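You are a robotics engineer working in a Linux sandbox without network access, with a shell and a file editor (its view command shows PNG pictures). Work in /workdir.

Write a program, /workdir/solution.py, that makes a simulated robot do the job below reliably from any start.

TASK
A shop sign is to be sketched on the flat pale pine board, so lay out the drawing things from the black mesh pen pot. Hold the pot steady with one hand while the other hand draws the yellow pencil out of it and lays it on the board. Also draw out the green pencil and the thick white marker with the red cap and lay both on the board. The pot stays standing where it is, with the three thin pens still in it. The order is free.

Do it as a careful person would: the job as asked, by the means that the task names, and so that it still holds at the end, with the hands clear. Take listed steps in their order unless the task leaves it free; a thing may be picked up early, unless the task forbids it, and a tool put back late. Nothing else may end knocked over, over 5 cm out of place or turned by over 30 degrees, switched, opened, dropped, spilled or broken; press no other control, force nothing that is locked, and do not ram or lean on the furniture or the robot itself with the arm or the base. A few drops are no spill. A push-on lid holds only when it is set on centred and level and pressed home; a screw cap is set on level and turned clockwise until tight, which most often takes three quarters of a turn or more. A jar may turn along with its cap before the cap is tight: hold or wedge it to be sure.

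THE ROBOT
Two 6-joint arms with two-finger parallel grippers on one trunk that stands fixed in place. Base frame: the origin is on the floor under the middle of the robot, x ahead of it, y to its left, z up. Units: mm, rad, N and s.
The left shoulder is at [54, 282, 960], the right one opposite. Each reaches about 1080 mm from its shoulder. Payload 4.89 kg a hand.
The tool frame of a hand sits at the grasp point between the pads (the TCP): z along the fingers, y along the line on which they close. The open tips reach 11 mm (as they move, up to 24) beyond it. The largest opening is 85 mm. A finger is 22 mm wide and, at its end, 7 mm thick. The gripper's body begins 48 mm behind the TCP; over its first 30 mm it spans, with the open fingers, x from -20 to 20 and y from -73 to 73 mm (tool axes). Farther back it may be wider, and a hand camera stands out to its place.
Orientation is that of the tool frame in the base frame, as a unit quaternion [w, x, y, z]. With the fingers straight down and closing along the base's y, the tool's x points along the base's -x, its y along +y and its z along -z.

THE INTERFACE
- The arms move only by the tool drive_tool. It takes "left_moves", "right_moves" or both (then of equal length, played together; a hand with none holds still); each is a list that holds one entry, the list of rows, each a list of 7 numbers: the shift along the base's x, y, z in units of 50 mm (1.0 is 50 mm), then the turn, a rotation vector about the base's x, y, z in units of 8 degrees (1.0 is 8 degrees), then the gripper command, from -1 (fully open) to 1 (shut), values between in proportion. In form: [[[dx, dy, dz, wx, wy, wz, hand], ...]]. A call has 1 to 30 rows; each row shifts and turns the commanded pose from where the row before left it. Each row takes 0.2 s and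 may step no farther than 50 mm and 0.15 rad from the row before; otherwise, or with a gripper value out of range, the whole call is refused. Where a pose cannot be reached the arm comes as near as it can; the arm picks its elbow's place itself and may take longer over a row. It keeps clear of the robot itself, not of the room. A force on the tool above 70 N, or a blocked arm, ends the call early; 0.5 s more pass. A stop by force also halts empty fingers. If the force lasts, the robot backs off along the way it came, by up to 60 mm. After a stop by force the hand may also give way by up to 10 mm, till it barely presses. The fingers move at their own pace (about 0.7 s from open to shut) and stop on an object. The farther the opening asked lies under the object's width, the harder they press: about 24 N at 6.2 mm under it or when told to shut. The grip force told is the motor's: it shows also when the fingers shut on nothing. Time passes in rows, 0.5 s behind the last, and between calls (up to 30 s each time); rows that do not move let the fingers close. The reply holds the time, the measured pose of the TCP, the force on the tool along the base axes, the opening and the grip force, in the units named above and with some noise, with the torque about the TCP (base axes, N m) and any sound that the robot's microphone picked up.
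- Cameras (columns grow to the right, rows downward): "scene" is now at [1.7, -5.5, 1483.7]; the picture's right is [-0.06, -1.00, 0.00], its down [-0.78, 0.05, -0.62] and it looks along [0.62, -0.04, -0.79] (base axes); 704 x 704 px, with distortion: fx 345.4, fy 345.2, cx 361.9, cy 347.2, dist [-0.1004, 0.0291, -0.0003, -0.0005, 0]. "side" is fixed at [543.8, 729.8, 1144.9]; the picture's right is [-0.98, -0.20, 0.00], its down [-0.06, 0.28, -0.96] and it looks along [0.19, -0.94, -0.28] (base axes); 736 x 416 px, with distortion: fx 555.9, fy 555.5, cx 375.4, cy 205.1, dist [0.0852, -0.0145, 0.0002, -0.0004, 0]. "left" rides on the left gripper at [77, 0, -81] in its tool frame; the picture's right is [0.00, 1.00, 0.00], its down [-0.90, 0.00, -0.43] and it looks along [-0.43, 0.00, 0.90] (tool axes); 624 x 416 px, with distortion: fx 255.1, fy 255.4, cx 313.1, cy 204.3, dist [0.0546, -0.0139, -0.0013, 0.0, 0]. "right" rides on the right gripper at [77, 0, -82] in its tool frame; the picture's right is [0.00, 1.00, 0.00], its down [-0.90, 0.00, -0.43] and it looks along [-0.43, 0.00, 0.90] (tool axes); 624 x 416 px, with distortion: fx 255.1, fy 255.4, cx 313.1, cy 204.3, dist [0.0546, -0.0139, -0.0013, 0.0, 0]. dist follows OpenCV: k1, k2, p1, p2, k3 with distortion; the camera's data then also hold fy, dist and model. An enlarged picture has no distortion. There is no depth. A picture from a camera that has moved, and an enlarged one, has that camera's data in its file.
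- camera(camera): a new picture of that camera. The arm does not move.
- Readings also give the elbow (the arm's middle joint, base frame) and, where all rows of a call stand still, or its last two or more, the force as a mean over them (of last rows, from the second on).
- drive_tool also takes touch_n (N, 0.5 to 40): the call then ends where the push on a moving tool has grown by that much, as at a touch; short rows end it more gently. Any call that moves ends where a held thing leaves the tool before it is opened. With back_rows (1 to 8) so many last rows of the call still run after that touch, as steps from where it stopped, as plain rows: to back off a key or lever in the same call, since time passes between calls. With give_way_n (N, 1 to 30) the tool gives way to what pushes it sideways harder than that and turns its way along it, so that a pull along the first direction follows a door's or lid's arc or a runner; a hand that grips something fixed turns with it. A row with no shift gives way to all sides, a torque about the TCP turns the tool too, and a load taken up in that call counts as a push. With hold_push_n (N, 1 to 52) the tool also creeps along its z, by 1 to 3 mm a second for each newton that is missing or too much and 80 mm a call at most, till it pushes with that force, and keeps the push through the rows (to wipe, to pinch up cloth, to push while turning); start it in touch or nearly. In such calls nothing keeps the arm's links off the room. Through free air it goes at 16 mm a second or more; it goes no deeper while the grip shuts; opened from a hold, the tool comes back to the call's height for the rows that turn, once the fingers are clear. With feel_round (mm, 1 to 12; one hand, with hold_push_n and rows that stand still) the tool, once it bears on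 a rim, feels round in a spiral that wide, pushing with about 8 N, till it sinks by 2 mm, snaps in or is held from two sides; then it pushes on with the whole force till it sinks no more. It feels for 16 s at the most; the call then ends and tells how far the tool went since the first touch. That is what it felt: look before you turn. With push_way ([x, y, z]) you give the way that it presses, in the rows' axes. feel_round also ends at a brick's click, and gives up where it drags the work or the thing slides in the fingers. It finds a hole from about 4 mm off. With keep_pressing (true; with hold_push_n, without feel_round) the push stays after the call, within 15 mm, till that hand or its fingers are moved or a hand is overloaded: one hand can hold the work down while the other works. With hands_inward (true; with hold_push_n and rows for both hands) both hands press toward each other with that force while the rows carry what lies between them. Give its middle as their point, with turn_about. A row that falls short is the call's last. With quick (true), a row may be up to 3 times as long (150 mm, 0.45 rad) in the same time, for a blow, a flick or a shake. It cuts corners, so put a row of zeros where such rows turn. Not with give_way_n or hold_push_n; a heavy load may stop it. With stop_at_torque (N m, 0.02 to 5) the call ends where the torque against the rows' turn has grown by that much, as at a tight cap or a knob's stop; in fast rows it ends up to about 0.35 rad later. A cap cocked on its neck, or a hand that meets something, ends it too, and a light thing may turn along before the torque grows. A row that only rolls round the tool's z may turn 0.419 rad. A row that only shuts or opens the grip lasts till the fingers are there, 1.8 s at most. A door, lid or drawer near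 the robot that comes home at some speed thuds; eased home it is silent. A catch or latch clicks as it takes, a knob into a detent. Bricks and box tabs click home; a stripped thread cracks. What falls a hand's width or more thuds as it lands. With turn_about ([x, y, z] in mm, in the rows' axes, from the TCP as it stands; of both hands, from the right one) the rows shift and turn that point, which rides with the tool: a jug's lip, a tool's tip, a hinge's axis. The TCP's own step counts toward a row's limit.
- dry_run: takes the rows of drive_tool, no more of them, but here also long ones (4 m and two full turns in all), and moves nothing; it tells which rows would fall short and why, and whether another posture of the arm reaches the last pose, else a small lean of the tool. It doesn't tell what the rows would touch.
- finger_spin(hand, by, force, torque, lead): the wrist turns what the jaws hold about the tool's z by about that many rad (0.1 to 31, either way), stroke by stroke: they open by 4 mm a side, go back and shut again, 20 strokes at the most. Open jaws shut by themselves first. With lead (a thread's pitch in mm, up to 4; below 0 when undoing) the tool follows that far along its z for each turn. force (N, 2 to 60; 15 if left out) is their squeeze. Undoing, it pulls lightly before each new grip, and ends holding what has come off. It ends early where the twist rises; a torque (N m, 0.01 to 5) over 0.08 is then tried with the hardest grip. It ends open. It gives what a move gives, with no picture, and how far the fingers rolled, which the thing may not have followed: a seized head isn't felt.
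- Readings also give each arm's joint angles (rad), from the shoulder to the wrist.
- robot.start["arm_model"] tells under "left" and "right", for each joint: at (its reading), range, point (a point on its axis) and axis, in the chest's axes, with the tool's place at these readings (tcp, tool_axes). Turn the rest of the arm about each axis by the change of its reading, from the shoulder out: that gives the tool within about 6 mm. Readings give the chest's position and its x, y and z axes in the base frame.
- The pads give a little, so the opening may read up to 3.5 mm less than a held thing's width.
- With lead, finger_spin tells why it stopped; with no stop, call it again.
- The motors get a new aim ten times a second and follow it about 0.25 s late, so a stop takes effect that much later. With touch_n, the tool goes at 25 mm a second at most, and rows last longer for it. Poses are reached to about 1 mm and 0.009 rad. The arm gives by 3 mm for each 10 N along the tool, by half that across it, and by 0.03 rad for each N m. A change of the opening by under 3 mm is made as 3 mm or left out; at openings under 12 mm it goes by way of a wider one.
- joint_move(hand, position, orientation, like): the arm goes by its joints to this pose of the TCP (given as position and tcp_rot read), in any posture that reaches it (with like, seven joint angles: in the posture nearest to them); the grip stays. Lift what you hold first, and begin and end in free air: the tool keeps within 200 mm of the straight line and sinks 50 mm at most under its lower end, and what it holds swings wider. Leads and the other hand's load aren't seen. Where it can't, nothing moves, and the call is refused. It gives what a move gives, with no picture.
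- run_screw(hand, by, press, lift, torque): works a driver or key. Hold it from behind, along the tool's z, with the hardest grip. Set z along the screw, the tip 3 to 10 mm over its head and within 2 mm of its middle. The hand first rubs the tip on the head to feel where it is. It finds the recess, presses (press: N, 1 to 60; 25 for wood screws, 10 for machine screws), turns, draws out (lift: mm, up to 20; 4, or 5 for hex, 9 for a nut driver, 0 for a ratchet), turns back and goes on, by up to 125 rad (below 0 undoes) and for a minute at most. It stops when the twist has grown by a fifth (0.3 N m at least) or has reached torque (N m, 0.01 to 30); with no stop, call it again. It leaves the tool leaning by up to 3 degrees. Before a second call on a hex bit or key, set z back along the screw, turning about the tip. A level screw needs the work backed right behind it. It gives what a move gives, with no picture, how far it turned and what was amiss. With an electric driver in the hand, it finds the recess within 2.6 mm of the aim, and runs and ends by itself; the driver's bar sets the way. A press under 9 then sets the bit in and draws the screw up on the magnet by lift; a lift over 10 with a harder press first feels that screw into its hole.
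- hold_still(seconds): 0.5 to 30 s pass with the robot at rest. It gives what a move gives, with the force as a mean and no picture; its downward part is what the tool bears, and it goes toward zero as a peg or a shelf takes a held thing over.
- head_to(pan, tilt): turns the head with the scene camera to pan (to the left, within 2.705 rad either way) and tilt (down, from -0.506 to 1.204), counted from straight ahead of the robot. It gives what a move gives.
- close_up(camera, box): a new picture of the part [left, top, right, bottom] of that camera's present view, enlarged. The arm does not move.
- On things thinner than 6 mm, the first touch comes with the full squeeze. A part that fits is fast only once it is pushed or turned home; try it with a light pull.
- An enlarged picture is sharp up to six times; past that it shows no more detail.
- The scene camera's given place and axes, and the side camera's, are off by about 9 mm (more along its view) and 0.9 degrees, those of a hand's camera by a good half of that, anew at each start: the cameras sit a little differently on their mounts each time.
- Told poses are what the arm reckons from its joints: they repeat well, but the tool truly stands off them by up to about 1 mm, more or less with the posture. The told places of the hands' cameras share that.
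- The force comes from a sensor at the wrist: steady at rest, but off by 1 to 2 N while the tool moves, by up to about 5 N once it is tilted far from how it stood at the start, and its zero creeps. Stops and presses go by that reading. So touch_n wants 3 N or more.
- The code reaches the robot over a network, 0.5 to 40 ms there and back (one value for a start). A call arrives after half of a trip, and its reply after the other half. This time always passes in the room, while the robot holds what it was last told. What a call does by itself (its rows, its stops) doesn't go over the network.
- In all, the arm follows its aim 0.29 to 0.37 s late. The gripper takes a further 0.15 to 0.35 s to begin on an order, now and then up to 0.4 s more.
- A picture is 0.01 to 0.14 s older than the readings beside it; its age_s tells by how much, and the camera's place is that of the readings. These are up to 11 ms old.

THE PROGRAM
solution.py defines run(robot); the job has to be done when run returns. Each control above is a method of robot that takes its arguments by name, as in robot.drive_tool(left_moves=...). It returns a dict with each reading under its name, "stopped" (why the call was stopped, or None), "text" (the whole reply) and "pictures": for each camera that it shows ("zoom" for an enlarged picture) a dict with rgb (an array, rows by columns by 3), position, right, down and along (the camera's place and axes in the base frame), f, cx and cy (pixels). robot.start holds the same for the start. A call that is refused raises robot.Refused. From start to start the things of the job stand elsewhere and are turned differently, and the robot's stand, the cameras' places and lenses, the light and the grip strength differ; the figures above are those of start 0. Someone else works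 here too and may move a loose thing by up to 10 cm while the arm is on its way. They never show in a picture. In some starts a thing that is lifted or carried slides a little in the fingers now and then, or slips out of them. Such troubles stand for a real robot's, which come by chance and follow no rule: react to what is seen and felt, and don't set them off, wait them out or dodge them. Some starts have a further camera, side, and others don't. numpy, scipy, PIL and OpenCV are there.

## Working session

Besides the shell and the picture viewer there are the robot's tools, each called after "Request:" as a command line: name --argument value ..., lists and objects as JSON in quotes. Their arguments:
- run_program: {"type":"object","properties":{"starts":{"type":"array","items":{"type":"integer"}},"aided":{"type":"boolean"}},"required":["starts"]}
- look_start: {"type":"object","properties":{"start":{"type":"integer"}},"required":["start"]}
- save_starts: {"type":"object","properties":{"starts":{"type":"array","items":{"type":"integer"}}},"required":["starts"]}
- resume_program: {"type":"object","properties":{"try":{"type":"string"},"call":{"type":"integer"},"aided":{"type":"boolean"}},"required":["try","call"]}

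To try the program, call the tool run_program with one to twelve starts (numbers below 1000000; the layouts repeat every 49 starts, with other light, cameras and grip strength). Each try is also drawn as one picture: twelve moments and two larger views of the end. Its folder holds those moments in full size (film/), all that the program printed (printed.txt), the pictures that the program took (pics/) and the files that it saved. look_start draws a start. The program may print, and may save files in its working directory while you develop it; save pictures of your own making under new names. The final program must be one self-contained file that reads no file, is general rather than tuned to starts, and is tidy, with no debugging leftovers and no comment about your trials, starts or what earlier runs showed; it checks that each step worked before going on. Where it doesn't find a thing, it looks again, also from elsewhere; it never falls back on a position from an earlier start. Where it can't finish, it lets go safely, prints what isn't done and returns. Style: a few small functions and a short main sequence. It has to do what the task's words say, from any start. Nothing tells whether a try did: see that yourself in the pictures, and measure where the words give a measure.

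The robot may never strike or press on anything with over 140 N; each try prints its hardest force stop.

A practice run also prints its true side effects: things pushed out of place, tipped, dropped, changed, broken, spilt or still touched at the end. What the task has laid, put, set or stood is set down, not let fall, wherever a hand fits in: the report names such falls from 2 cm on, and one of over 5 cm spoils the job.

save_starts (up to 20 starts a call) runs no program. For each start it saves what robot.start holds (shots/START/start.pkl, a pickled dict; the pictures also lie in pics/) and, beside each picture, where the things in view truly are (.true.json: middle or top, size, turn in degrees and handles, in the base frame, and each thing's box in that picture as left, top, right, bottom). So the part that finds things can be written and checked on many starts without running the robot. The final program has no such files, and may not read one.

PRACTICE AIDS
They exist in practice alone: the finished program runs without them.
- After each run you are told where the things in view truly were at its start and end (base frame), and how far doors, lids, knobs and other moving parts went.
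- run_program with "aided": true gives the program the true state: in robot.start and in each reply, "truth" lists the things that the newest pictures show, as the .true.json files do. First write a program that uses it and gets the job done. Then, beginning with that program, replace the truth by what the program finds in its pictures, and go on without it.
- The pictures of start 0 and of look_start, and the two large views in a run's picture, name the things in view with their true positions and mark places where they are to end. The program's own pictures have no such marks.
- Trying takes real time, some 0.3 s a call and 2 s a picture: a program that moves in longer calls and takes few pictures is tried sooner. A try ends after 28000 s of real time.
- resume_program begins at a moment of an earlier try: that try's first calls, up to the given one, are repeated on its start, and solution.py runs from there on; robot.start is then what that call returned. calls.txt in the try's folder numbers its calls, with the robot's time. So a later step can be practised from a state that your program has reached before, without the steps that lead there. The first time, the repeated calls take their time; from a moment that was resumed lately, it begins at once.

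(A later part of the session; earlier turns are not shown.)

```bash
cd /workdir && sed -n 1,520p master.py
```

```text
"""Lay the two pencils and the marker from the pen pot on the pine board.

The program looks, plans one transfer, carries it out and looks again, until all three lie on the board.
Lengths are in mm in the base frame. A thing is a straight stick, given by its ends: foot (point or cap), then top.
"""
from collections import namedtuple
from dataclasses import dataclass, field, replace

import cv2
import numpy as np
from scipy import ndimage
from scipy.spatial import distance
from scipy.spatial.transform import Rotation

Pose = namedtuple("Pose", "p R")
Grasp = namedtuple("Grasp", "hand pose opening rise worth")
Kind = namedtuple("Kind", "length radius grips bands")

UP = np.array([0.0, 0.0, 1.0])
TABLE_Z, TABLE_DEPTH, WALL_GAP = 735.0, 350.0, 20.0
POT_RADIUS, POT_HEIGHT, POT_FLOOR = 40.0, 98.0, 3.0
BOARD_SIZE = np.array([260.0, 200.0, 20.0])
RIM_Z, BOARD_Z = TABLE_Z + POT_HEIGHT, TABLE_Z + BOARD_SIZE[2]

# grips: depths under the top at which to grasp; bands: colour, from and to (from the foot), weight.
KINDS = {"green pencil": Kind(172, 4.0, (22, 30, 38), [("green", 25, 148, 14), ("pink", 165, 170, 4)]),
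         "yellow pencil": Kind(172, 4.0, (22, 30, 38), [("yellow", 25, 148, 14), ("pink", 165, 170, 4)]),
         "marker": Kind(135, 9.0, (12, 17, 22), [("red", 8, 42, 4), ("white", 56, 120, 10), ("red", 130, 134, 8)]),
         "red pen": Kind(142, 5.0, (), [("red", 60, 128, 12)]),
         "blue pen": Kind(142, 5.0, (), [("blue", 55, 128, 12)]),
         "black pen": Kind(142, 5.0, (), [("black", 104, 128, 8), ("black", 50, 90, 3)])}
WANTED = ("green pencil", "yellow pencil", "marker")

# The right arm's measures; the left arm is its mirror image.
MIRROR = {"right": np.array([1.0, 1.0, 1.0]), "left": np.array([1.0, -1.0, 1.0])}
ARM_BASE = np.array([60.0, -420.0, 960.0])
UPPER, FORE, OFFSET, WRIST, TOOL = 425.0, 392.0, 134.0, 100.0, 242.0
LIMITS = np.array([[-1.2, -1.2, 0.16, 0.3, 0.3, -2.98], [1.6, 1.9, 2.75, 4.5, 2.4, 2.98]])
PARK, LOOKOUT = np.array([450.0, -460.0, 1050.0]), np.array([520.0, -130.0, 1180.0])
CAMERA, CAMERA_TILT = np.array([77.0, 0.0, -81.0]), 25.5
NEAR_BOX, WIDE_BOX, AHEAD_BOX = [155, 100, 471, 310], [78, 52, 546, 364], [78, 0, 546, 312]
OPEN, STANDOFF, HOLD_STANDOFF, ABOVE = 85.0, 60.0, 85.0, 150.0


class Failed(Exception):
    """A step did not work, so the room has to be looked at afresh."""


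@dataclass
class Room:
    """What is known of the table. The board is (x, y, heading); keep_out widens the pot while it is known roughly."""
    back: float = None
    pot: np.ndarray = None
    board: np.ndarray = None
    easel: np.ndarray = None
    keep_out: float = 0.0
    things: dict = field(default_factory=dict)
    arms: dict = field(default_factory=dict)
    tried: list = field(default_factory=list)

    def without(self, name):
        return replace(self, things={other: ends for other, ends in self.things.items() if other != name})

    def in_pot(self, name):
        ends = self.things.get(name)
        return ends is not None and ends[1, 2] > RIM_Z

    def on_board(self, name):
        return name in self.things and not self.in_pot(name) and overhang(self.board, self.things[name]).max() < -3


# Geometry and the arm

def unit(v):
    return v / np.linalg.norm(v, axis=-1, keepdims=True)


def dot(a, b):
    return np.sum(a * b, axis=-1)


def level(heading):
    return np.stack([np.cos(heading), np.sin(heading), 0 * heading], -1)


def grid(*axes):
    return np.stack(np.meshgrid(*axes, indexing="ij"), -1).reshape(-1, len(axes))


def frame(first, second):
    second = unit(second - dot(second, first)[..., None] * first)
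    return np.stack(np.broadcast_arrays(first, second, np.cross(first, second)), -1)


def tool_axes(heading, pitch):
    """The tool's axes with the fingers pointing along heading and down by pitch (degrees), closing level."""
    heading, pitch = np.broadcast_arrays(np.radians(heading), np.radians(pitch))
    z = level(heading) * np.cos(pitch)[..., None] - UP * np.sin(pitch)[..., None]
    y = level(heading + np.pi / 2)
    return np.stack([np.cross(y, z), y, z], -1)


def moved(pose, shift=0.0, ahead=0.0):
    return Pose(pose.p + shift + ahead * pose.R[..., 2], pose.R)


def to_base(pose, points):
    return pose.p[..., None, :] + points @ np.swapaxes(pose.R, -1, -2)


def to_tool(pose, points):
    return (points - pose.p) @ pose.R


def parked(hand):
    return Pose(PARK * MIRROR[hand], tool_axes(0, 90))


def line_distance(points, ends):
    way = ends[1] - ends[0]
    share = np.clip((points - ends[0]) @ way / (way @ way), 0, 1)
    return np.linalg.norm(points - ends[0] - share[..., None] * way, axis=-1)


def board_axes(heading):
    return np.stack([level(heading), level(heading + np.pi / 2)], -2)


def overhang(board, points):
    """How far points lie beyond the board's ends and sides; negative inside."""
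    return np.abs((points[..., :2] - board[:2]) @ board_axes(board[2])[:, :2].T) - BOARD_SIZE[:2] / 2


def joints_for(hand, pose, slack=0.0):
    """Joint angles for tool poses, elbow up; NaN where out of reach."""
    m = MIRROR[hand]
    x, z = pose.R[..., 0] * m, pose.R[..., 2] * m
    c = pose.p * m - TOOL * z - ARM_BASE
    with np.errstate(invalid="ignore"):
        q1 = np.arctan2(c[..., 1], c[..., 0]) - np.arcsin(OFFSET / np.hypot(c[..., 0], c[..., 1]))
        e, n = level(q1), level(q1 + np.pi / 2)
        tip = np.arctan2(dot(z, e), -z[..., 2])
        r, h = dot(c, e) - WRIST * np.cos(tip), c[..., 2] - WRIST * np.sin(tip)
        bend = (r * r + h * h - UPPER ** 2 - FORE ** 2) / (2 * UPPER * FORE)
        q3 = np.arccos(np.minimum(bend, 1))
        q2 = np.arctan2(r, h) - np.arctan2(FORE * np.sin(q3), UPPER + FORE * np.cos(q3))
        x0 = -np.cos(tip)[..., None] * e - np.sin(tip)[..., None] * UP
        q6 = np.arctan2(dot(x, np.cross(z, x0)), dot(x, x0))
        q = np.stack([q1, q2, q3, q2 + q3 + tip, np.arccos(dot(z, n)), q6], -1)
    return np.where(np.all((q > LIMITS[0] - slack) & (q < LIMITS[1] + slack), -1, keepdims=True), q, np.nan)


def pose_at(hand, q):
    """The tool's pose at these joint angles, and the chain of points from the elbow to the gripper."""
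    q1, q2, q3, q4, q5, q6 = np.moveaxis(q[..., None], -2, 0)
    e, n, m = level(q1[..., 0]), level(q1[..., 0] + np.pi / 2), MIRROR[hand]
    ray = lambda angle: np.sin(angle) * e + np.cos(angle) * UP
    across = ray(q2 + q3 - q4 + np.pi / 2)
    z = np.cos(q5) * n + np.sin(q5) * ray(q2 + q3 - q4 + np.pi)
    x = -np.cos(q6) * across - np.sin(q6) * np.cross(z, across)
    elbow = ARM_BASE + UPPER * ray(q2)
    wrist = elbow + FORE * ray(q2 + q3)
    centre = wrist + OFFSET * n + WRIST * across
    chain = np.stack([elbow + 138 * n, elbow, wrist, wrist + OFFSET * n, centre, centre + 110 * z], -2)
    return Pose((centre + TOOL * z) * m, np.stack([x * m, np.cross(z * m, x * m), z * m], -1)), chain * m


def joint_path(hand, start, goal, count):
    return pose_at(hand, np.linspace(joints_for(hand, start, slack=0.3), joints_for(hand, goal), count))[0]


def tip_reach(opening):
    """How far the fingertips reach beyond the TCP."""
    return np.sqrt(57.0 ** 2 - (opening / 2 - 5.7) ** 2) - 32.7


def pad_depth(R, opening):
    """How far the lowest corner of the pads lies under the TCP."""
    corners = grid([-8.0, 8.0], [-opening / 2 - 6.5, opening / 2 + 6.5], [tip_reach(opening) - 3])
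    return (-R[..., 2, :] @ corners.T).max(-1) + 3


def gripper_balls(opening):
    """The gripper and its camera as balls (x, y, z, radius) in the tool frame."""
    side, tip = opening / 2, tip_reach(opening)
    link = np.linspace([side + 22, tip - 47], [54 + side / 5, -64 - side / 2], 4)
    knuckle = np.linspace([side + 7, tip - 45], [12, -72], 3)
    half = [(x, side + 3.5, tip - z, 3.5) for x in (-7.5, 0, 7.5) for z in (3.5, 10, 17, 25, 33)]
    half += [(0, side + 6, tip - z, 7) for z in (12, 22, 32)]
    half += [(x, y, z, 9) for x in (-7, 7) for y, z in link] + [(x, y, z, 8) for x in (-10, 10) for y, z in knuckle]
    half += [(0, 10, -63, 15), (0, 22, -82, 21), (-47, 6, -92, 13), (-19, 12, -115, 17), (19, 12, -115, 17)]
    body = [(0, 0, -135, 41), (0, 0, -170, 41), (-45, 0, -110, 19), (82, 0, -100, 21), (55, 0, -117, 11)]
    return np.vstack([half, np.multiply(half, [1, -1, 1, 1]), body])


def arm_balls(hand, pose, opening, held=None, slack=0.0):
    """Centres and radii of balls that cover forearm, wrist, gripper and what it holds."""
    chain = pose_at(hand, joints_for(hand, pose, slack))[1]
    spots = [(0, 0, 64), (1, 0, 62), *[(1, t, 43) for t in (0.2, 0.35, 0.5, 0.65, 0.8, 0.9)],
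             *[(2, t, 43) for t in (-0.1, 0.3, 0.7, 1.1)], (3, 0.5, 43), (3, 1.1, 43), (4, -0.15, 43), (4, 0.3, 43)]
    arm = np.stack([chain[..., i, :] * (1 - t) + chain[..., i + 1, :] * t for i, t, _ in spots], -2)
    tool = gripper_balls(opening)
    if held is not None:
        tool = np.vstack([tool, np.c_[np.linspace(*held, 12), np.full(12, 9.0)]])
    return np.concatenate([arm, to_base(pose, tool[:, :3])], -2), np.r_[[r for _, _, r in spots], tool[:, 3]]


# Finding things in pictures: models are laid over the picture and shifted until they fit best

def project(view, points):
    d = points - view["position"]
    depth = np.maximum(d @ view["along"], 1.0)
    x, y = d @ view["right"] / depth, d @ view["down"] / depth
    k1, k2 = view.get("dist", (0, 0))[:2]
    r2 = np.minimum(x * x + y * y, 3.0)
    scale = view["f"] * (1 + k1 * r2 + k2 * r2 * r2)
    return view["cx"] + x * scale, view["cy"] + y * scale


def sample(view, image, points, beyond=0.0):
    return ndimage.map_coordinates(image, project(view, points)[::-1], order=1, cval=beyond)


def blur(view, image, size, near):
    sigma = size * view["f"] / np.linalg.norm(near - view["position"])
    return cv2.GaussianBlur(image.astype(np.float32), (0, 0), max(sigma, 0.5))


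def light(view):
    return np.log(view["rgb"].max(-1) + 25.0)


def contrast(view, image, edge, step):
    """How much the image rises across edge points in the direction of step, from -1 to 1."""
    rise = sample(view, image, edge + step, np.nan) - sample(view, image, edge - step, np.nan)
    return np.nan_to_num(np.tanh(1.5 * rise))


def refine(score, start, spread, rounds=10, count=150):
    """Climb from start to the nearby best of score; returns the place and its score."""
    random, best = np.random.default_rng(0), np.array(start, float)
    for step in range(rounds):
        tries = best + random.normal(size=(count, len(best))) * spread * 0.75 ** step
        best = tries[np.argsort(score(tries))[-count // 15:]].mean(0)
    return best, score(best[None])[0]


def mount_error(views):
    """Shift and roll of a hand's camera on its mount, from where the open fingertips appear."""
    outline = np.array([((x, 42.5, 11), (0, -0.6, 0.8)) for x in np.linspace(-6, 6, 7)]
                       + [((-11, 42.5, z), (-0.5, -0.85, 0)) for z in np.linspace(-8, 6, 7)]
                       + [((10, y, 10), (0.8, 0, 0.6)) for y in np.linspace(43.2, 47, 5)])
    edge, out = np.concatenate([outline, outline * [1, -1, 1]]).transpose(1, 0, 2)
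    images = [blur(view, light(view), 0.4, view["tool"].p) for view in views]

    def score(errors, gap=0.6):
        seen = edge - errors[:, None, :3] - np.cross(errors[:, None, 3:] * [-0.55, 0, 0.83], edge - [0, 0, 11])
        return np.mean([contrast(view, image, to_base(view["tool"], seen), gap * out @ view["tool"].R.T)
                        for view, image in zip(views, images)], axis=(0, 2))
    tries = grid(*[np.arange(-14, 14.1, 1.4)] * 3, [0.0])
    return refine(score, tries[np.argmax(score(tries, 1.2))], np.array([1.2, 0.7, 1.2, 0.008]))[0]


def corrected(view, error):
    p, R = view["tool"]
    turn, pivot = Rotation.from_rotvec(R @ (error[3] * np.array([-0.55, 0, 0.83]))), p + 11 * R[:, 2]
    axes = {key: turn.apply(view[key]) for key in ("right", "down", "along")}
    return dict(view, position=pivot + turn.apply(view["position"] - pivot) + R @ error[:3], **axes)


def find_back_edge(views, near):
    """The x beyond near at which the table's top gives way to the dark wall."""
    tries = np.arange(near[0], 1300.0)
    edge = grid(tries, near[1] + np.arange(-300, 301, 15.0), [TABLE_Z]).reshape(len(tries), -1, 3)
    fall = sum(contrast(view, blur(view, np.log(view["rgb"][..., 1] + 25.0), 1.5, near), edge, [-6, 0, 0]).mean(-1)
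               for view in views)
    return tries[np.argmax(ndimage.gaussian_filter1d(fall, 3))]


def pot_score(view, near, gap):
    """A function that tells how well pots at given places fit the dark foot and rim in a view from above."""
    image = blur(view, light(view), gap / 2, near)
    foot, rim = np.radians(np.arange(-90, 91, 10)), np.radians(np.arange(70, 291, 12.2))
    heights = np.r_[1.0 + 3 * np.sin(foot) ** 4, POT_HEIGHT - 2.5 * np.sin(rim) ** 2]

    def score(places):
        ray = unit(view["position"] - places - 45 * UP)[:, None]
        out = level(np.arctan2(ray[..., 1], ray[..., 0]) + np.r_[foot, rim])
        edge = places[:, None] + POT_RADIUS * out + heights[:, None] * UP
        return contrast(view, image, edge, gap * unit(np.cross(np.cross(UP, out), ray))).mean(-1)
    return score


def spot_pot(view, middle):
    tries = middle + grid(np.arange(-175, 176, 4.0), np.arange(-500, 501, 4.0), [0.0])
    scores = pot_score(view, middle, 4)(tries)
    return tries[np.argmax(scores)], scores.max()


def find_pot(views, near):
    """The pot's place, its worst fit in any view, and the views shifted so that they agree on it."""
    tries = near + grid(*[np.arange(-50, 51, 2.5)] * 2, [0.0])
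    pot = tries[np.argmax(sum(pot_score(view, near, 2.5)(tries) for view in views))]
    planes = np.array([[view["right"], view["down"]] for view in views])
    shifts, fits = zip(*[refine(lambda shift, score=pot_score(view, pot, 1.0): score(pot + shift @ plane), (0, 0), 2.5)
                         for view, plane in zip(views, planes)])
    trust = np.array([1.0, 0.3])
    mean = np.linalg.lstsq(np.vstack(planes * trust[:, None])[:, :2], np.hstack(shifts * trust), rcond=None)[0]
    views = [dict(view, position=view["position"] + (plane[:, :2] @ mean - shift) @ plane)
             for view, plane, shift in zip(views, planes, shifts)]
    return pot + np.r_[mean, 0], min(fits), views


def pot_again(view, pot, side):
    """The pot's place shifted along side to where a near view shows its flanks, and the fit."""
    image, ray = blur(view, light(view), 0.5, pot), view["position"] - pot
    turn, height = grid([-1, 1], np.linspace(3, POT_HEIGHT - 2, 24)).T
    out = level(np.arctan2(ray[1], ray[0]) + turn * np.arccos(POT_RADIUS / np.hypot(*ray[:2])))
    tries = pot + np.arange(-7, 7.1, 0.25)[:, None] * unit(side * [1, 1, 0])
    fits = contrast(view, image, tries[:, None] + (POT_RADIUS - 1.5) * out + height[:, None] * UP, 2.2 * out)
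    fits = np.sort(fits.reshape(len(tries), 2, -1).mean(-1)) @ [0.75, 0.25]
    return tries[np.argmax(fits)], fits.max()


def board_edges(view, near, gap):
    """A function that tells, for boards at given places, how well the view shows each of their four pale sides."""
    image = blur(view, np.log(view["rgb"] + 20.0) @ [-2, 2, 2], gap / 2, np.r_[near[:2], BOARD_Z])
    outs = np.repeat([[1, 0], [-1, 0], [0, 1], [0, -1]], 8, axis=0)
    edges = (outs + np.tile(np.linspace(-0.85, 0.85, 8), 4)[:, None] * outs[:, ::-1]) * BOARD_SIZE[:2] / 2

    def fits(places):
        axes = board_axes(places[:, 2])
        out, top = outs @ axes, np.insert(places[:, None, :2], 2, BOARD_Z, axis=2) + edges @ axes
        facing = dot(view["position"] - top, out)[..., None] > 0
        return contrast(view, image, top - facing * BOARD_SIZE[2] * UP, -gap * out).reshape(-1, 4, 8).mean(-1)
    return fits


def find_board(view, near, span):
    def score(gap):
        fits = board_edges(view, near, gap)
        return lambda places: np.sort(fits(places)) @ [0.625, 0.125, 0.125, 0.125]
    tries = grid(*[np.arange(c - s, c + s, 14.0) for c, s in zip(near, span)], np.radians(np.arange(0, 180, 10)))
    return refine(score(6), tries[np.argmax(score(14)(tries))], np.array([7, 7, 0.06]))


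def board_in_place(view, board):
    """How well the three sides that shut fingers leave in sight fit the board's known place."""
    fits = board_edges(dict(view, rgb=view["rgb"][:270]), board, 6)
    return np.sort(fits(board + grid(*[np.arange(-9, 9.1, 3)] * 2, [-0.04, 0, 0.04])))[:, 1].max()


def colour_map(view, colour):
    """How much of the colour each pixel has, from 0 to 1."""
    r, g, b = np.moveaxis(cv2.GaussianBlur(view["rgb"].astype(np.float32), (0, 0), 0.7), -1, 0)
    most, least = np.max([r, g, b], 0), np.min([r, g, b], 0)
    tests = {"green": [((g - np.maximum(r, b)) / (g + 20), 0.0, 0.2)],
             "blue": [((b - np.maximum(r, g)) / (b + 20), 0.08, 0.3)],
             "yellow": [((np.minimum(r, g) - b) / (most + 20), 0.3, 0.55)],
             "red": [((r - g - b) / (r + 120), 0.1, 0.45)],
             "pink": [(g / (r + 1), 0.42, 0.52), (g / (r + 1), 0.85, 0.75), (b / (g + 1), 0.68, 0.8), (r, 60, 110)],
             "white": [(least / (most + 1), 0.55, 0.8), (least, 45, 80)],
             "black": [(most, 70, 35)]}
    return np.prod([np.clip((value - none) / (full - none), 0, 1) for value, none, full in tests[colour]], 0)


def ridge_map(view, colour, radius, near):
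    """Where the view has a stripe of the colour about as wide as a stick of this radius."""
    shown, pixels = colour_map(view, colour), radius * view["f"] / np.linalg.norm(near - view["position"])
    inner, outer = [cv2.blur(shown, (2 * round(k * pixels) + 1,) * 2) for k in (1.05, 3)]
    return blur(view, np.maximum(inner - outer, 0) / 0.65, 0.7, near)


def band_points(ends, band):
    return ends[..., :1, :] + np.linspace(*band[1:])[:, None] * unit(ends[..., 1:, :] - ends[..., :1, :])


def stick_score(views, radius, bands, near):
    """A function that tells how well sticks with given ends lie on the stripes of their colours."""
    maps = [(view, ridge_map(view, band[0], radius, near), band) for view in views for band in bands]
    return lambda ends: np.concatenate([sample(view, ridge, band_points(ends, band)) for view, ridge, band in maps], -1).mean(-1)


def find_standing(views, kind, pot):
    """The ends of a thing that stands in the pot, and how plainly its body shows there."""
    score = stick_score(views, kind.radius, kind.bands, pot + POT_HEIGHT * UP)
    line = lambda xy: pot + np.insert(xy.reshape(-1, 2, 2), 2, [POT_FLOOR, POT_HEIGHT], axis=2)
    beyond = lambda xy: np.maximum(np.linalg.norm(xy.reshape(-1, 2, 2), axis=-1) + kind.radius - 37, 0).sum(-1)
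    fit = lambda xy: score(line(xy)) - 0.02 * beyond(xy)
    disc = lambda step: [xy for xy in grid(*[np.arange(-36, 37, step)] * 2) if np.hypot(*xy) < 38 - kind.radius]
    tries = np.array([[*a, *b] for a in disc(9.0) for b in disc(3.0)])
    foot, at_rim = line(refine(fit, tries[np.argmax(fit(tries))], np.array([4, 4, 1.5, 1.5]))[0])[0]
    ends = np.array([foot, foot + kind.length * unit(at_rim - foot)])
    return ends, stick_score(views, kind.radius, [max(kind.bands, key=lambda band: band[3])], at_rim)(ends)


def resting(board, kind, places):
    """The ends of things that lie on the board or the table with their middles and headings at places."""
    line = places[:, None] + np.c_[[-0.5, 0, 0.5]] * kind.length * level(places[:, 2])[:, None]
    on = overhang(board, line).max(-1) < 0
    line[..., 2] = np.where(on | on[:, 1:2], BOARD_Z, TABLE_Z) + kind.radius
    return line[:, ::2]


def find_lying(view, kind, room, near, span):
    """The ends of a thing that lies on the table within span of near, and how well they fit the view."""
    near, (colour, first, last, _) = np.r_[near[:2], BOARD_Z], kind.bands[0]
    maps = [ridge_map(view, colour, kind.radius, near)]
    maps += [1 / 3 + 2 / 3 * blur(view, colour_map(view, band[0]), 1.5, near) for band in kind.bands[1:]]

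    def fit(places):
        ends = resting(room.board, kind, places)
        return np.prod([sample(view, shown, band_points(ends, band)).mean(-1) for band, shown in zip(kind.bands, maps)], 0)
    spots = grid(np.arange(room.back - TABLE_DEPTH - 30, room.back + 10, 2.0), near[1] + np.arange(-span, span, 2.0), [0.0])
    shown = sample(view, maps[0], resting(room.board, kind, spots).mean(1)) * (np.abs(spots[:, 0] - near[0]) < span)
    spots, headings = spots[np.argsort(-shown)[:2400:2]], np.radians(np.arange(0, 360, 4))
    tries = (spots[:, None] + (kind.length - first - last) / 2 * level(headings) + headings[:, None] * UP).reshape(-1, 3)
    best, value = refine(fit, tries[np.argmax(fit(tries))], np.array([4, 4, 0.04]))
    return resting(room.board, kind, best[None])[0], value


def find_again(view, kind, ends, side):
    """The thing's ends shifted along side to where a near view shows it, and the fit."""
    score = stick_score([view], kind.radius, kind.bands, ends[1])
    fit = lambda shifts: score(ends + shifts[..., None] * side)
    tries = grid(*[np.arange(-9, 9.1, 1.0)] * 2)
    best, value = refine(fit, tries[np.argmax(fit(tries))], np.ones(2), rounds=5)
    return ends + best[:, None] * side, value


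# Planning

def outside(*gaps):
    """Distance from a block, given how far a point lies beyond each of its faces."""
    gaps = np.stack(np.broadcast_arrays(*gaps))
    return np.linalg.norm(np.maximum(gaps, 0), axis=0) + np.minimum(gaps.max(0), 0)


def clearance(room, hand, pose, opening, held=None, slack=0.0):
    """For each pose, the least gap to table, wall, trunk, board, easel, pot, things and other arm; -1000 out of reach."""
    centres, radii = arm_balls(hand, pose, opening, held, slack)
    x, y, z = np.moveaxis(centres, -1, 0)
    from_easel = np.hypot(x - room.easel[0], np.maximum(y - room.easel[1], 0))
    gaps = [outside(room.back - TABLE_DEPTH - x, z - TABLE_Z),
            room.back + WALL_GAP - x - np.clip(z - 1080, 0, 70),
            outside(x - 240, z - 960),
            outside(*np.moveaxis(overhang(room.board, centres), -1, 0), z - BOARD_Z),
            outside(from_easel - 200 + 0.35 * (z - TABLE_Z), z - 1150)]
    if room.pot is not None:
        gaps.append(outside(np.hypot(x - room.pot[0], y - room.pot[1]) - POT_RADIUS, z - RIM_Z) - room.keep_out)
    gaps += [line_distance(centres, ends) - KINDS[name].radius for name, ends in room.things.items()]
    for other in room.arms.keys() - {hand}:
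        others, sizes = room.arms[other]
        gaps.append((distance.cdist(np.nan_to_num(centres).reshape(-1, 3), others) - sizes - 6).min(-1).reshape(x.shape))
    return np.nan_to_num((np.min(gaps, 0) - radii).min(-1), nan=-1000)


def route(room, hand, start, goal, opening, held=None):
    """The stops of the first roomy way from start to goal, or None if every way touches something."""
    vias = [[[], [moved(pose, max(1030 - pose.p[2], 50) * UP)], [moved(pose, [-120, 0, 70])]] for pose in (start, goal)]
    ways = [[start, *vias[0][i], *middle, *vias[1][j], goal] for middle in ([], [parked(hand)])
            for i, j in sorted(grid(range(3), range(3)), key=lambda pair: sum(pair ** 2))]
    at_ends = min(clearance(room, hand, pose, opening, held, slack=0.3) for pose in (start, goal))
    gaps = []
    for way in ways:
        paths = [joint_path(hand, a, b, 24) for a, b in zip(way, way[1:])]
        gaps.append(min(clearance(room, hand, path, opening, held, slack=0.3).min() for path in paths))
        if gaps[-1] > min(at_ends - 1, 25):
            break
    return ways[np.argmax(gaps)][1:] if max(gaps) > max(min(at_ends - 3, 2), -500) else None


def view_pose(room, hand, target, heading, elevation, away, opening, held):
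    """The free pose nearest to the wanted one from which the hand's camera faces the target, or None."""
    turn, lower, farther = grid(np.arange(-60, 61, 5.0), [0, 8, 16, 24], [0, 40, 80]).T
    R = tool_axes(heading + turn, elevation - lower + CAMERA_TILT)
    p = target - (away + farther)[:, None] * tool_axes(heading + turn, elevation - lower)[..., 2] - R @ CAMERA
    cost = np.abs(turn) + lower + farther / 8 + 1000 * (clearance(room, hand, Pose(p, R), opening, held) < 22)
    return Pose(p[np.argmin(cost)], R[np.argmin(cost)]) if cost.min() < 1000 else None


def standing_grasps(room, name):
    """Slanting grasps near the top of a thing in the pot: poses, opening, the rise that frees it, and their worth."""
    (foot, top), kind = room.things[name], KINDS[name]
    heading, pitch, depth = grid(np.arange(-110, 111, 7.5), np.arange(16, 59, 6.0), kind.grips).T
    axis, z = unit(top - foot), tool_axes(heading, pitch)[..., 2]
    y = unit(np.cross(axis, z))
    pose = Pose(top - depth[:, None] * axis - 15 * z, np.stack([np.cross(y, z), y, z], -1))
    rise = max([RIM_Z] + [ends[1, 2] for ends in room.without(name).things.values()]) + 30 - foot[2]
    return pose, 2 * kind.radius + 13, rise, 0.08 * depth - 0.04 * np.abs(np.degrees(np.arcsin(-z @ axis)) - 35)


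def lying_grasps(room, name):
    """The same for grasps from above on a thing that lies on the table or the board."""
    (foot, top), kind = room.things[name], KINDS[name]
    way, share, lean, roll = grid([-1, 1], np.linspace(0.15, 0.85, 7), np.arange(-36, 37, 12.0), [-24, -12, 0, 12, 24]).T
    axis, at = unit(top - foot), foot + share[:, None] * (top - foot)
    R = tool_axes(np.degrees(np.arctan2(way * axis[1], way * axis[0])), 90 + lean)
    R = Rotation.from_rotvec(np.radians(roll)[:, None] * axis).as_matrix() @ R
    floor = np.where(overhang(room.board, at).max(-1) < 12, BOARD_Z, TABLE_Z)
    height = np.maximum(floor + 0.5, at[:, 2] - 10) + pad_depth(R, 2 * kind.radius + 4)
    pose = Pose(at + R[..., 2] * ((height - at[:, 2]) / R[:, 2, 2])[:, None], R)
    return pose, 2 * kind.radius + 16, 80.0, -0.05 * np.abs(lean) - 0.2 * np.abs(roll) - 8 * np.abs(share - 0.5)


def grasps(room, hand, name):
    """Grasps on the thing that are in reach and touch nothing else, the best first."""
    pose, opening, rise, worth = (standing_grasps if room.in_pot(name) else lying_grasps)(room, name)
    last = pose if room.in_pot(name) else moved(pose, 6 * UP)
    stages = [(moved(last, ahead=-back), opening) for back in (0, 10, 20, 32, 45, STANDOFF)]
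    stages += [(last, 2 * KINDS[name].radius), (moved(pose, rise * UP), opening)]
    gap = np.min([clearance(room.without(name), hand, *stage) for stage in stages], 0)
    worth = worth + np.minimum(gap, 5) + 0.3 * np.minimum(gap, 12) + 4 * np.minimum(joints_for(hand, pose)[:, 2], 0.6)
    worth -= 6 * sum(np.exp(-8 * np.sum((pose.R - R) ** 2, (1, 2))) for R in room.tried)
    return [Grasp(hand, Pose(pose.p[i], pose.R[i]), opening, rise, worth[i]) for i in np.argsort(-worth) if gap[i] > -2]


def lay_poses(room, hand, name, held):
    """Poses that lay the held thing along the board, foot first and clear of what lies there, the best first."""
    radius, top, rest = KINDS[name].radius, unit(held[1] - held[0]), room.without(name)
```

```bash
cd /workdir && sed -n 520,1006p master.py
```

```text
    radius, top, rest = KINDS[name].radius, unit(held[1] - held[0]), room.without(name)
    way, skew, across, roll = grid([0, 180], [0, -8, 8, -16, 16], np.arange(-56, 57, 14.0), [0, -12, 12, -24, 24]).T
    flat = level(room.board[2] + np.radians(way + skew))
    sideways = np.cross(UP, flat) * np.cos(np.radians(roll))[:, None] + UP * np.sin(np.radians(roll))[:, None]
    R = frame(unit(flat + 0.055 * UP), sideways) @ frame(top, np.array([0, -np.sign(top[0]), 0])).T
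    p = np.r_[room.board[:2], 0] + across[:, None] * board_axes(room.board[2])[1] - R @ held.mean(0)
    p[:, 2] = BOARD_Z + np.maximum(pad_depth(R, 2 * radius + 12) + 1.5, radius - (R[:, 2] @ held.T).min(-1))
    ends = to_base(Pose(p, R), held)
    spacing = np.min([np.full(len(p), 45.0)] + [line_distance(np.linspace(ends[:, 0], ends[:, 1], 9), other).min(0)
                                                for other in rest.things.values()], 0)
    gap = np.min([clearance(rest, hand, Pose(p + up * UP, R), 2 * radius + 12) for up in (10, 70, ABOVE)], 0)
    fit = (gap > 8) & (spacing > 24) & (overhang(room.board, ends).max((-1, -2)) < -20)
    slot = 0 if name == "marker" else 56
    cost = np.abs(np.abs(across) - slot) / 4 + (np.abs(skew) + np.abs(roll) - spacing) / 2 - np.minimum(gap, 11)
    return [Pose(p[i], R[i]) for i in np.argsort(cost) if fit[i]]


def plan_lay(room, hand, name, start, held):
    """The best lay pose to which there is a way from start, or None."""
    for pose in lay_poses(room, hand, name, held)[:24:3]:
        if route(room.without(name), hand, start, moved(pose, ABOVE * UP), 2 * KINDS[name].radius, held):
            return pose


def plan_grasp(room, hands, name):
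    """The best grasp by one of these hands with which the thing can also be laid, or None."""
    for grasp in sorted((g for hand in hands for g in grasps(room, hand, name)[:60:2]), key=lambda g: -g.worth):
        start, top = moved(grasp.pose, ahead=-STANDOFF), moved(grasp.pose, grasp.rise * UP)
        if (plan_lay(room, grasp.hand, name, top, to_tool(grasp.pose, room.things[name]))
                and route(room, grasp.hand, parked(grasp.hand), start, grasp.opening)):
            return grasp


def plan_hold(room, name):
    """The left hand's grip round the pot and the best grasp that it leaves the right hand, or None for both."""
    options = []
    for heading, pitch in grid(np.arange(-90, 21, 10.0), [13, 19, 26]) if grasps(room, "right", name) else []:
        hold = Pose(room.pot + (110 - 1.77 * pitch) * UP - 5 * level(np.radians(heading)), tool_axes(heading, pitch))
        way_in = [moved(hold, ahead=-back) for back in np.linspace(0, HOLD_STANDOFF, 5)]
        gap = min(clearance(replace(room, pot=None), "left", pose, OPEN) for pose in way_in)
        busy = replace(room, arms={"left": arm_balls("left", hold, 2 * POT_RADIUS)})
        for grasp in grasps(busy, "right", name)[:1] if gap > 2 else []:
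            options.append((grasp.worth + min(gap, 7) - abs(heading + 50) / 30 - abs(pitch - 20) / 10, way_in, busy))
    for _, way_in, busy in sorted(options, key=lambda option: -option[0])[:12]:
        if route(room, "left", parked("left"), way_in[-1], OPEN) and (grasp := plan_grasp(busy, ["right"], name)):
            return way_in[0], grasp
    return None, None


def carried(pose, ends, new_ends):
    """The pose that brings a thing gripped at ends to new_ends with the least turn."""
    turn = Rotation.align_vectors(new_ends[1] - new_ends[0], ends[1] - ends[0])[0].as_matrix()
    return Pose(new_ends[0] + turn @ (pose.p - ends[0]), turn @ pose.R)


def plan_lean(room, name):
    """A grasp by the left hand and the places through which it leans the thing, inside the pot, toward the right arm."""
    ends, kind, rest, options = room.things[name], KINDS[name], room.without(name), []
    toward = np.arctan2(*(ARM_BASE - room.pot)[1::-1])
    upright = room.pot + np.outer([0, kind.length], UP) + POT_FLOOR * UP
    for turn, foot_out in grid(np.radians(np.arange(-60, 61, 7.5)), [20, 10, 0, -10]):
        out = level(toward + turn)
        foot = upright[0] + foot_out * out
        leaning = foot + np.outer([0, kind.length], unit(room.pot + (36 - kind.radius) * out + POT_HEIGHT * UP - foot))
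        spacing = min([16.0] + [line_distance(np.linspace(*leaning, 30), other).min() for other in rest.things.values()])
        for grasp in grasps(replace(room, things={**room.things, name: leaning}), "right", name)[:1]:
            options.append((grasp.worth + spacing + foot_out / 20, leaning))
    found = grasps(room, "left", name)[:200]
    for _, leaning in sorted(options, key=lambda option: -option[0])[:10]:
        places = [ends + 4 * UP, upright + 4 * UP, leaning + 4 * UP, leaning]
        for grasp in found:
            poses = [carried(grasp.pose, ends, place) for place in places]
            poses += [moved(poses[-1], ahead=-back) for back in (20, 40, STANDOFF)]
            if min(clearance(rest, "left", pose, grasp.opening) for pose in poses) > 4:
                return grasp, places
    return None, None


# Moving

class Job:
    """The robot with its last readings, and all that has been learnt and done so far."""

    def __init__(self, robot):
        self.robot, self.state, self.room = robot, robot.start, Room()
        self.opening, self.held = dict.fromkeys(MIRROR, OPEN), dict.fromkeys(MIRROR)
        self.finger_views, self.mount = {hand: [] for hand in MIRROR}, {}
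        self.laid, self.failures = set(), 0

    def pose(self, hand):
        turn = Rotation.from_quat(np.roll(self.state[hand + "_tcp_rot"], -1))
        return Pose(np.array(self.state[hand + "_position"]), turn.as_matrix())

    def gap(self, hand):
        return self.state[hand + "_finger_gap"]

    def to_do(self):
        return [name for name in WANTED if not (name in self.laid and self.room.on_board(name))]

    def doubts(self, fit, least):
        """Whether a check's fit is too poor; the bar sinks when a fresh look has only led back to it."""
        return fit < least - 0.15 * self.failures


def drive(job, hand, steps, **guards):
    """Play the steps with one hand; returns why it was stopped, if it was."""
    rows = np.c_[np.vstack([steps, np.zeros(6)]), np.full(len(steps) + 1, 1 - 2 * job.opening[hand] / OPEN)]
    for first in range(0, len(rows), 30):
        job.state = job.robot.drive_tool(**{hand + "_moves": [rows[first:first + 30].tolist()]}, **guards)
        if job.state["stopped"]:
            note(job, "STOP", hand, job.state["stopped"][:90])  #D
            break
    job.room.arms[hand] = arm_balls(hand, job.pose(hand), job.opening[hand], slack=1.0)
    if job.held[hand] is not None and (job.gap(hand) < 3 or "left the tool" in (job.state["stopped"] or "")):
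        job.held[hand] = None
        raise Failed(f"the thing slipped out of the {hand} hand")
    return job.state["stopped"]


def steps_along(path):
    turns = Rotation.from_matrix(path.R[1:] @ np.swapaxes(path.R[:-1], 1, 2)).as_rotvec()
    return np.c_[np.diff(path.p, axis=0) / 50, turns / np.radians(8)]


def expect_at(job, hand, goal):
    if np.linalg.norm(job.pose(hand).p - goal.p) > 5:
        note(job, "short", job.pose(hand).p - goal.p, job.state["text"][:200])  #D
        raise Failed(f"the {hand} hand did not get where it was sent")


def swing(job, hand, goal):
    """Move the hand by evenly turning joints."""
    start = job.pose(hand)
    count = 40 * np.linalg.norm(steps_along(joint_path(hand, start, goal, 41)).reshape(-1, 3), axis=1).max() / 0.85
    drive(job, hand, steps_along(joint_path(hand, start, goal, int(count) + 2)))
    expect_at(job, hand, goal)


def glide(job, hand, goal, pace=20.0, **guards):
    """Move the hand in a straight line, by at most pace mm a row."""
    whole = steps_along(Pose(*map(np.array, zip(job.pose(hand), goal))))
    count = int(max(np.linalg.norm(whole[0, :3]) * 50 / pace, np.linalg.norm(whole[0, 3:]) * 2)) + 1
    return drive(job, hand, np.repeat(whole / count, count, 0), **guards)


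def travel(job, room, hand, goal):
    stops = route(room, hand, job.pose(hand), goal, job.opening[hand], job.held[hand])
    if stops is None:
        raise Failed(f"the {hand} arm has no free way")
    for stop in stops:
        swing(job, hand, stop)


def set_fingers(job, hand, opening):
    job.opening[hand], job.held[hand] = opening, None
    drive(job, hand, np.zeros((4, 6)))


def park(job, room, hand):
    travel(job, room, hand, parked(hand))
    if job.opening[hand] < OPEN:
        set_fingers(job, hand, OPEN)


def withdraw(job, hand):
    """Set down what the hand still holds, let go, back off along the fingers and park."""
    if np.linalg.norm(job.pose(hand).p - parked(hand).p) < 10:
        return
    if job.held[hand] is not None:
        glide(job, hand, moved(job.pose(hand), (TABLE_Z - job.pose(hand).p[2]) * UP), 5.0, touch_n=4)
    set_fingers(job, hand, min(job.gap(hand) + 12, OPEN))
    if job.pose(hand).p[2] < 950:
        glide(job, hand, moved(job.pose(hand), ahead=-HOLD_STANDOFF), 10.0)
    park(job, replace(job.room, keep_out=40.0), hand)


# Looking

def picture(job, hand, box=None):
    reply = job.robot.close_up(camera=hand, box=box) if box else job.robot.camera(camera=hand)
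    view = dict(reply["pictures"]["zoom" if box else hand], tool=job.pose(hand), hand=hand)
    keep(job, view, reply)  #D
    if job.gap(hand) > OPEN - 1:
        job.finger_views[hand].append(view)
    return view


def calibrated(job, view):
    return corrected(view, job.mount.get(view["hand"], np.zeros(4)))


def view_from(job, room, hand, target, heading, elevation, away, box):
    """A list of the one picture that the hand takes of the target, empty if it cannot get there."""
    goal = view_pose(room, hand, target, heading, elevation, away, job.opening[hand], job.held[hand])
    if goal is None or not route(room, hand, job.pose(hand), goal, job.opening[hand], job.held[hand]):
        return []
    travel(job, room, hand, goal)
    return [picture(job, hand, box)]


def wide_views(job):
    """Pictures of the whole table, taken as they are needed: the head's first, then each hand's."""
    job.state = job.robot.head_to(pan=0.05, tilt=0.75)
    scene = job.robot.camera(camera="scene")["pictures"]["scene"]
    u, v = map(int, project(scene, np.array([780.0, 70.0, TABLE_Z])))
    reply = job.robot.close_up(camera="scene", box=[u - 190, v - 190, u + 190, v + 190])
    keep(job, reply["pictures"]["zoom"], reply)  #D
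    yield reply["pictures"]["zoom"]
    for hand in MIRROR:
        swing(job, hand, Pose(LOOKOUT * MIRROR[hand], tool_axes(0, 70)))
        view = calibrated(job, picture(job, hand))
        swing(job, hand, parked(hand))
        yield view


def overview(job):
    """Find the table's back edge, the pot and the board roughly."""
    room = job.room
    for view in wide_views(job):
        back = find_back_edge([view], np.array([780.0, 70.0, TABLE_Z]))
        pot, pot_fit = spot_pot(view, np.array([back - TABLE_DEPTH / 2, 100, TABLE_Z]))
        board, board_fit = find_board(view, (back - TABLE_DEPTH / 2, -60), (160, 340))
        note(job, "head", back, pot, pot_fit, board, board_fit)  #D
        if pot_fit > 0.36 and board_fit > 0.4:
            room.back, room.pot, room.board, room.things = back, pot, board, {}
            if room.easel is None:
                room.easel = np.array([back - 120, min(board[1] - 300, -420)])
            return
    raise Failed("the pot or the board is not in sight")


def take_views(job):
    """Pictures of the pot from all round and of the board from above, by both hands."""
    room = job.room
    rough, middle = replace(room, keep_out=70.0, back=room.back - 10), room.pot + 90 * UP
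    round_pot = []
    for heading, elevation in ((25, 28), (-20, 50), (-65, 28)):
        round_pot += view_from(job, rough, "left", middle, heading, elevation, 290, NEAR_BOX)
    park(job, rough, "left")
    for heading, elevation in ((25, 50), (65, 28)):
        round_pot += view_from(job, rough, "right", middle, heading, elevation, 290, NEAR_BOX)
    over_board = view_from(job, rough, "right", np.r_[room.board[:2], BOARD_Z], 10, 70, 300, WIDE_BOX)
    park(job, rough, "right")
    if len(round_pot) < 2 or not over_board:
        raise Failed("the hands cannot see the pot and the board")
    job.mount = {hand: mount_error(views[-8:]) for hand, views in job.finger_views.items() if views}
    return [calibrated(job, view) for view in round_pot], calibrated(job, over_board[0])


def seek(job, name):
    """Search the whole table for a thing that is neither in the pot nor on the board."""
    room = job.room
    for wide in wide_views(job):
        ends, fit = find_lying(wide, KINDS[name], room, (room.back - TABLE_DEPTH / 2, 80), 620)
        note(job, "   wide", name, fit, ends.round())  #D
        hand, middle = "left" if ends[:, 1].mean() > 0 else "right", ends.mean(0)
        views = view_from(job, room, hand, middle, 20 * MIRROR[hand][1], 70, 280, WIDE_BOX) if fit > 0.05 else []
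        park(job, room, hand)
        for view in views:
            ends, fit = find_lying(calibrated(job, view), KINDS[name], room, middle, 120)
            note(job, "   near", name, fit, ends.round())  #D
            if fit > 0.15:
                room.things[name] = ends
                return


def note_lying(room, view, names):
    for name in names:
        ends, fit = find_lying(view, KINDS[name], room, room.board, 150)
        note(JOB[0], "   lying", name, fit, ends.round())  #D
        if fit > 0.15:
            room.things[name] = ends


def survey(job):
    """Find the pot, the board and every thing afresh."""
    room = job.room
    overview(job)
    round_pot, over_board = take_views(job)
    pot, pot_fit, round_pot = find_pot(round_pot, room.pot)
    board, board_fit = find_board(over_board, room.board, (50, 50))
    note(job, "survey", job.mount["left"], job.mount["right"], pot, pot_fit, board, board_fit, len(round_pot))  #D
    if job.doubts(pot_fit, 0.25) or job.doubts(board_fit, 0.45):
        raise Failed("the pot or the board is not where the first look showed it")
    room.back, room.pot, room.board = find_back_edge(round_pot, pot - [30, 0, 0]), pot, board
    for name, kind in KINDS.items():
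        ends, fit = find_standing(round_pot, kind, pot)
        note(job, "  ", name, fit, ends.round())  #D
        if fit > 0.1:
            room.things[name] = ends
    note_lying(room, over_board, [name for name in WANTED if name not in room.things])
    for name in [name for name in WANTED if name not in room.things]:
        seek(job, name)


# The steps of the job

def hold_pot(job, hold):
    """Close the left hand round the pot."""
    travel(job, job.room, "left", moved(hold, ahead=-HOLD_STANDOFF))
    pot, fit = pot_again(calibrated(job, picture(job, "left", WIDE_BOX)), job.room.pot, hold.R[:, 1])
    note(job, "holdpot", fit, (pot - job.room.pot) @ hold.R[:, 1])  #D
    if job.doubts(fit, 0.45):
        raise Failed("the pot is not where it was")
    hold = moved(hold, pot - job.room.pot)
    glide(job, "left", moved(hold, ahead=-STANDOFF))
    glide(job, "left", hold, 5.0, touch_n=6)
    expect_at(job, "left", hold)
    set_fingers(job, "left", 2 * POT_RADIUS - 8)
    note(job, "hold gap", job.gap("left"), job.state["left_grip_force"], job.state["left_contact_force"])  #D
    if job.gap("left") < 2 * POT_RADIUS - 6:
        raise Failed("the fingers did not close on the pot")


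def release_pot(job):
    set_fingers(job, "left", OPEN)
    glide(job, "left", moved(job.pose("left"), ahead=-HOLD_STANDOFF), 10.0)
    park(job, job.room, "left")


def aim(job, name, grasp, pot_held):
    """From just in front of the grasp, check that nothing has moved and centre the fingers on the thing."""
    room, side = job.room, grasp.pose.R[:, 1]
    view, ends = calibrated(job, picture(job, grasp.hand, AHEAD_BOX)), room.things[name]
    seen, fit = find_again(view, KINDS[name], ends, side)
    share = (grasp.pose.p - ends[0]) @ unit(ends[1] - ends[0]) / KINDS[name].length
    shift = np.array([1 - share, share]) @ (seen - ends) @ side * (fit > 0.2)
    note(job, "aim", name, grasp.hand, fit, shift, pot_again(view, room.pot, side)[1] if room.in_pot(name) else "-", pot_held)  #D
    if not room.in_pot(name):
        if job.doubts(fit, 0.2):
            raise Failed(f"the {name} is not where it was")
        return moved(grasp.pose, shift * side)
    if not pot_held and job.doubts(pot_again(view, room.pot, side)[1], 0.38):
        raise Failed("the pot is not where it was")
    return moved(grasp.pose, np.clip(shift, -3, 3) * side)


def take(job, name, grasp, pot_held):
    """Close the fingers on the thing and check that they hold it alone."""
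    hand, width = grasp.hand, 2 * KINDS[name].radius
    job.room.tried.append(grasp.pose.R)
    job.opening[hand] = grasp.opening
    travel(job, job.room, hand, moved(grasp.pose, ahead=-STANDOFF))
    goal = aim(job, name, grasp, pot_held)
    glide(job, hand, moved(goal, ahead=-45))
    glide(job, hand, goal, 5.0, touch_n=6)
    expect_at(job, hand, goal)
    job.laid.discard(name)
    set_fingers(job, hand, 0.0)
    note(job, "gap", job.gap(hand), job.state[hand + "_grip_force"], job.state[hand + "_contact_force"])  #D
    picture(job, hand, AHEAD_BOX)  #D
    if not width - 4.5 < job.gap(hand) < width + 3.5:
        raise Failed(f"the fingers did not close on the {name} alone")
    job.held[hand] = to_tool(grasp.pose, job.room.things.pop(name))


def find_board_again(job, hand):
    """With a thing in the hand, look from higher up for a board that has been moved, and for what lies on it."""
    room = job.room
    for view in view_from(job, room, hand, np.r_[room.board[:2], BOARD_Z] + [120, 0, 0], 0, 62, 470, None):
        view = calibrated(job, dict(view, rgb=view["rgb"][:250]))
        board, fit = find_board(view, room.board, (130, 130))
        note(job, "board again", board, fit)  #D
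        if fit > 0.35:
            room.board = board
            note_lying(room, view, job.laid)


def carry(job, name, hand):
    """Bring the held thing over a free place on the board; returns the pose that lays it there."""
    for least in (0.36, 0.25, -1):
        goal = plan_lay(job.room, hand, name, job.pose(hand), job.held[hand])
        if goal is None:
            raise Failed(f"there is no place for the {name}")
        travel(job, job.room, hand, moved(goal, ABOVE * UP))
        fit = board_in_place(calibrated(job, picture(job, hand)), job.room.board)
        note(job, "board", fit, job.gap(hand))  #D
        if fit > least:
            return goal
        find_board_again(job, hand)


def lay(job, name, hand, goal):
    """Lower the thing until it touches the board, let go and rise."""
    ends = to_base(goal, job.held[hand])
    glide(job, hand, moved(goal, 25 * UP))
    glide(job, hand, goal, 4.0, touch_n=4)
    left = job.pose(hand).p[2] - goal.p[2]
    note(job, "down", left, job.state[hand + "_contact_force"], job.gap(hand))  #D
    if left > 4:
        glide(job, hand, moved(goal, 0.3 * left * unit(goal.p - ends[0])), 2.0, touch_n=6)
        note(job, "down more", job.pose(hand).p[2] - goal.p[2], job.state[hand + "_contact_force"])  #D
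    picture(job, hand)  #D
    set_fingers(job, hand, 2 * KINDS[name].radius + 12)
    job.room.things[name] = ends
    job.laid.add(name)
    glide(job, hand, moved(goal, ABOVE * UP))
    park(job, job.room, hand)


def transfer(job, name, grasp, hold):
    """Move one thing to the board, with the pot held meanwhile if a hold is given."""
    note(job, "plan", name, grasp.hand, grasp.pose.p, grasp.pose.R[:, 2], grasp.worth, hold and hold.R[:, 2])  #D
    if hold:
        hold_pot(job, hold)
    take(job, name, grasp, bool(hold))
    top = moved(job.pose(grasp.hand), grasp.rise * UP)
    glide(job, grasp.hand, top, 10.0)
    expect_at(job, grasp.hand, top)
    lay(job, name, grasp.hand, carry(job, name, grasp.hand))
    if hold:
        release_pot(job)


def lean_over(job, name, grasp, places):
    """Lean a thing that only the left hand reaches to the pot's near side; its foot stays in the pot."""
    ends = job.room.things[name]
    note(job, "lean", grasp.pose.R[:, 2], places[-1])  #D
    take(job, name, grasp, False)
    start = job.pose("left")
    for place in places:
        glide(job, "left", carried(start, ends, place), 4.0, touch_n=6)
    picture(job, "left", AHEAD_BOX)  #D
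    set_fingers(job, "left", grasp.opening)
    job.room.things[name] = places[-1]
    glide(job, "left", moved(job.pose("left"), ahead=-STANDOFF), 10.0)
    park(job, job.room, "left")


def next_step(job):
    """Do the first step that is possible; returns whether there was one.

    The yellow pencil only ever leaves a pot that is held. For the others it is held too where both hands have room."""
    room = job.room
    names = [name for name in job.to_do() if name in room.things]
    for name in sorted(names, key=room.in_pot):
        hold, grasp = plan_hold(room, name) if room.in_pot(name) or name == "yellow pencil" else (None, None)
        if not (name == "yellow pencil" and room.in_pot(name)):
            free = plan_grasp(room, MIRROR, name)
            if free and (not grasp or grasp.worth < free.worth - 2.5):
                hold, grasp = None, free
        if grasp:
            transfer(job, name, grasp, hold)
            return True
    if room.in_pot("yellow pencil"):
        grasp, places = plan_lean(room, "yellow pencil")
        if grasp:
            lean_over(job, "yellow pencil", grasp, places)
            return True
    return False


def clear_hands(job):
    for hand in MIRROR:
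        try:
            withdraw(job, hand)
        except (Failed, job.robot.Refused) as why:
            print(f"The {hand} hand could not be parked: {why}")


def report(job):
    missing = [f"the {name} is not laid on the board" for name in job.to_do()]
    missing += [f"the {name} is not seen in the pot" for name in KINDS if name not in WANTED and not job.room.in_pot(name)]
    print("Not done: " + "; ".join(missing) if missing else "Done: both pencils and the marker lie on the board.")


def run(robot):
    job = Job(robot)
    JOB.append(job)  #D
    for _ in range(14):
        try:
            for hand in MIRROR if job.room.pot is None else ():
                swing(job, hand, parked(hand))
            survey(job)
            if not job.to_do():
                break
            if not next_step(job):
                raise Failed("nothing that is left to do is in reach")
            job.failures, job.room.tried = 0, []
        except (Failed, robot.Refused) as why:
            print("Looking again:", why)
            note(job, "FAILED", why)  #D
            job.failures += 1
            clear_hands(job)
            if job.failures > 4:
                break
    report(job)
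```

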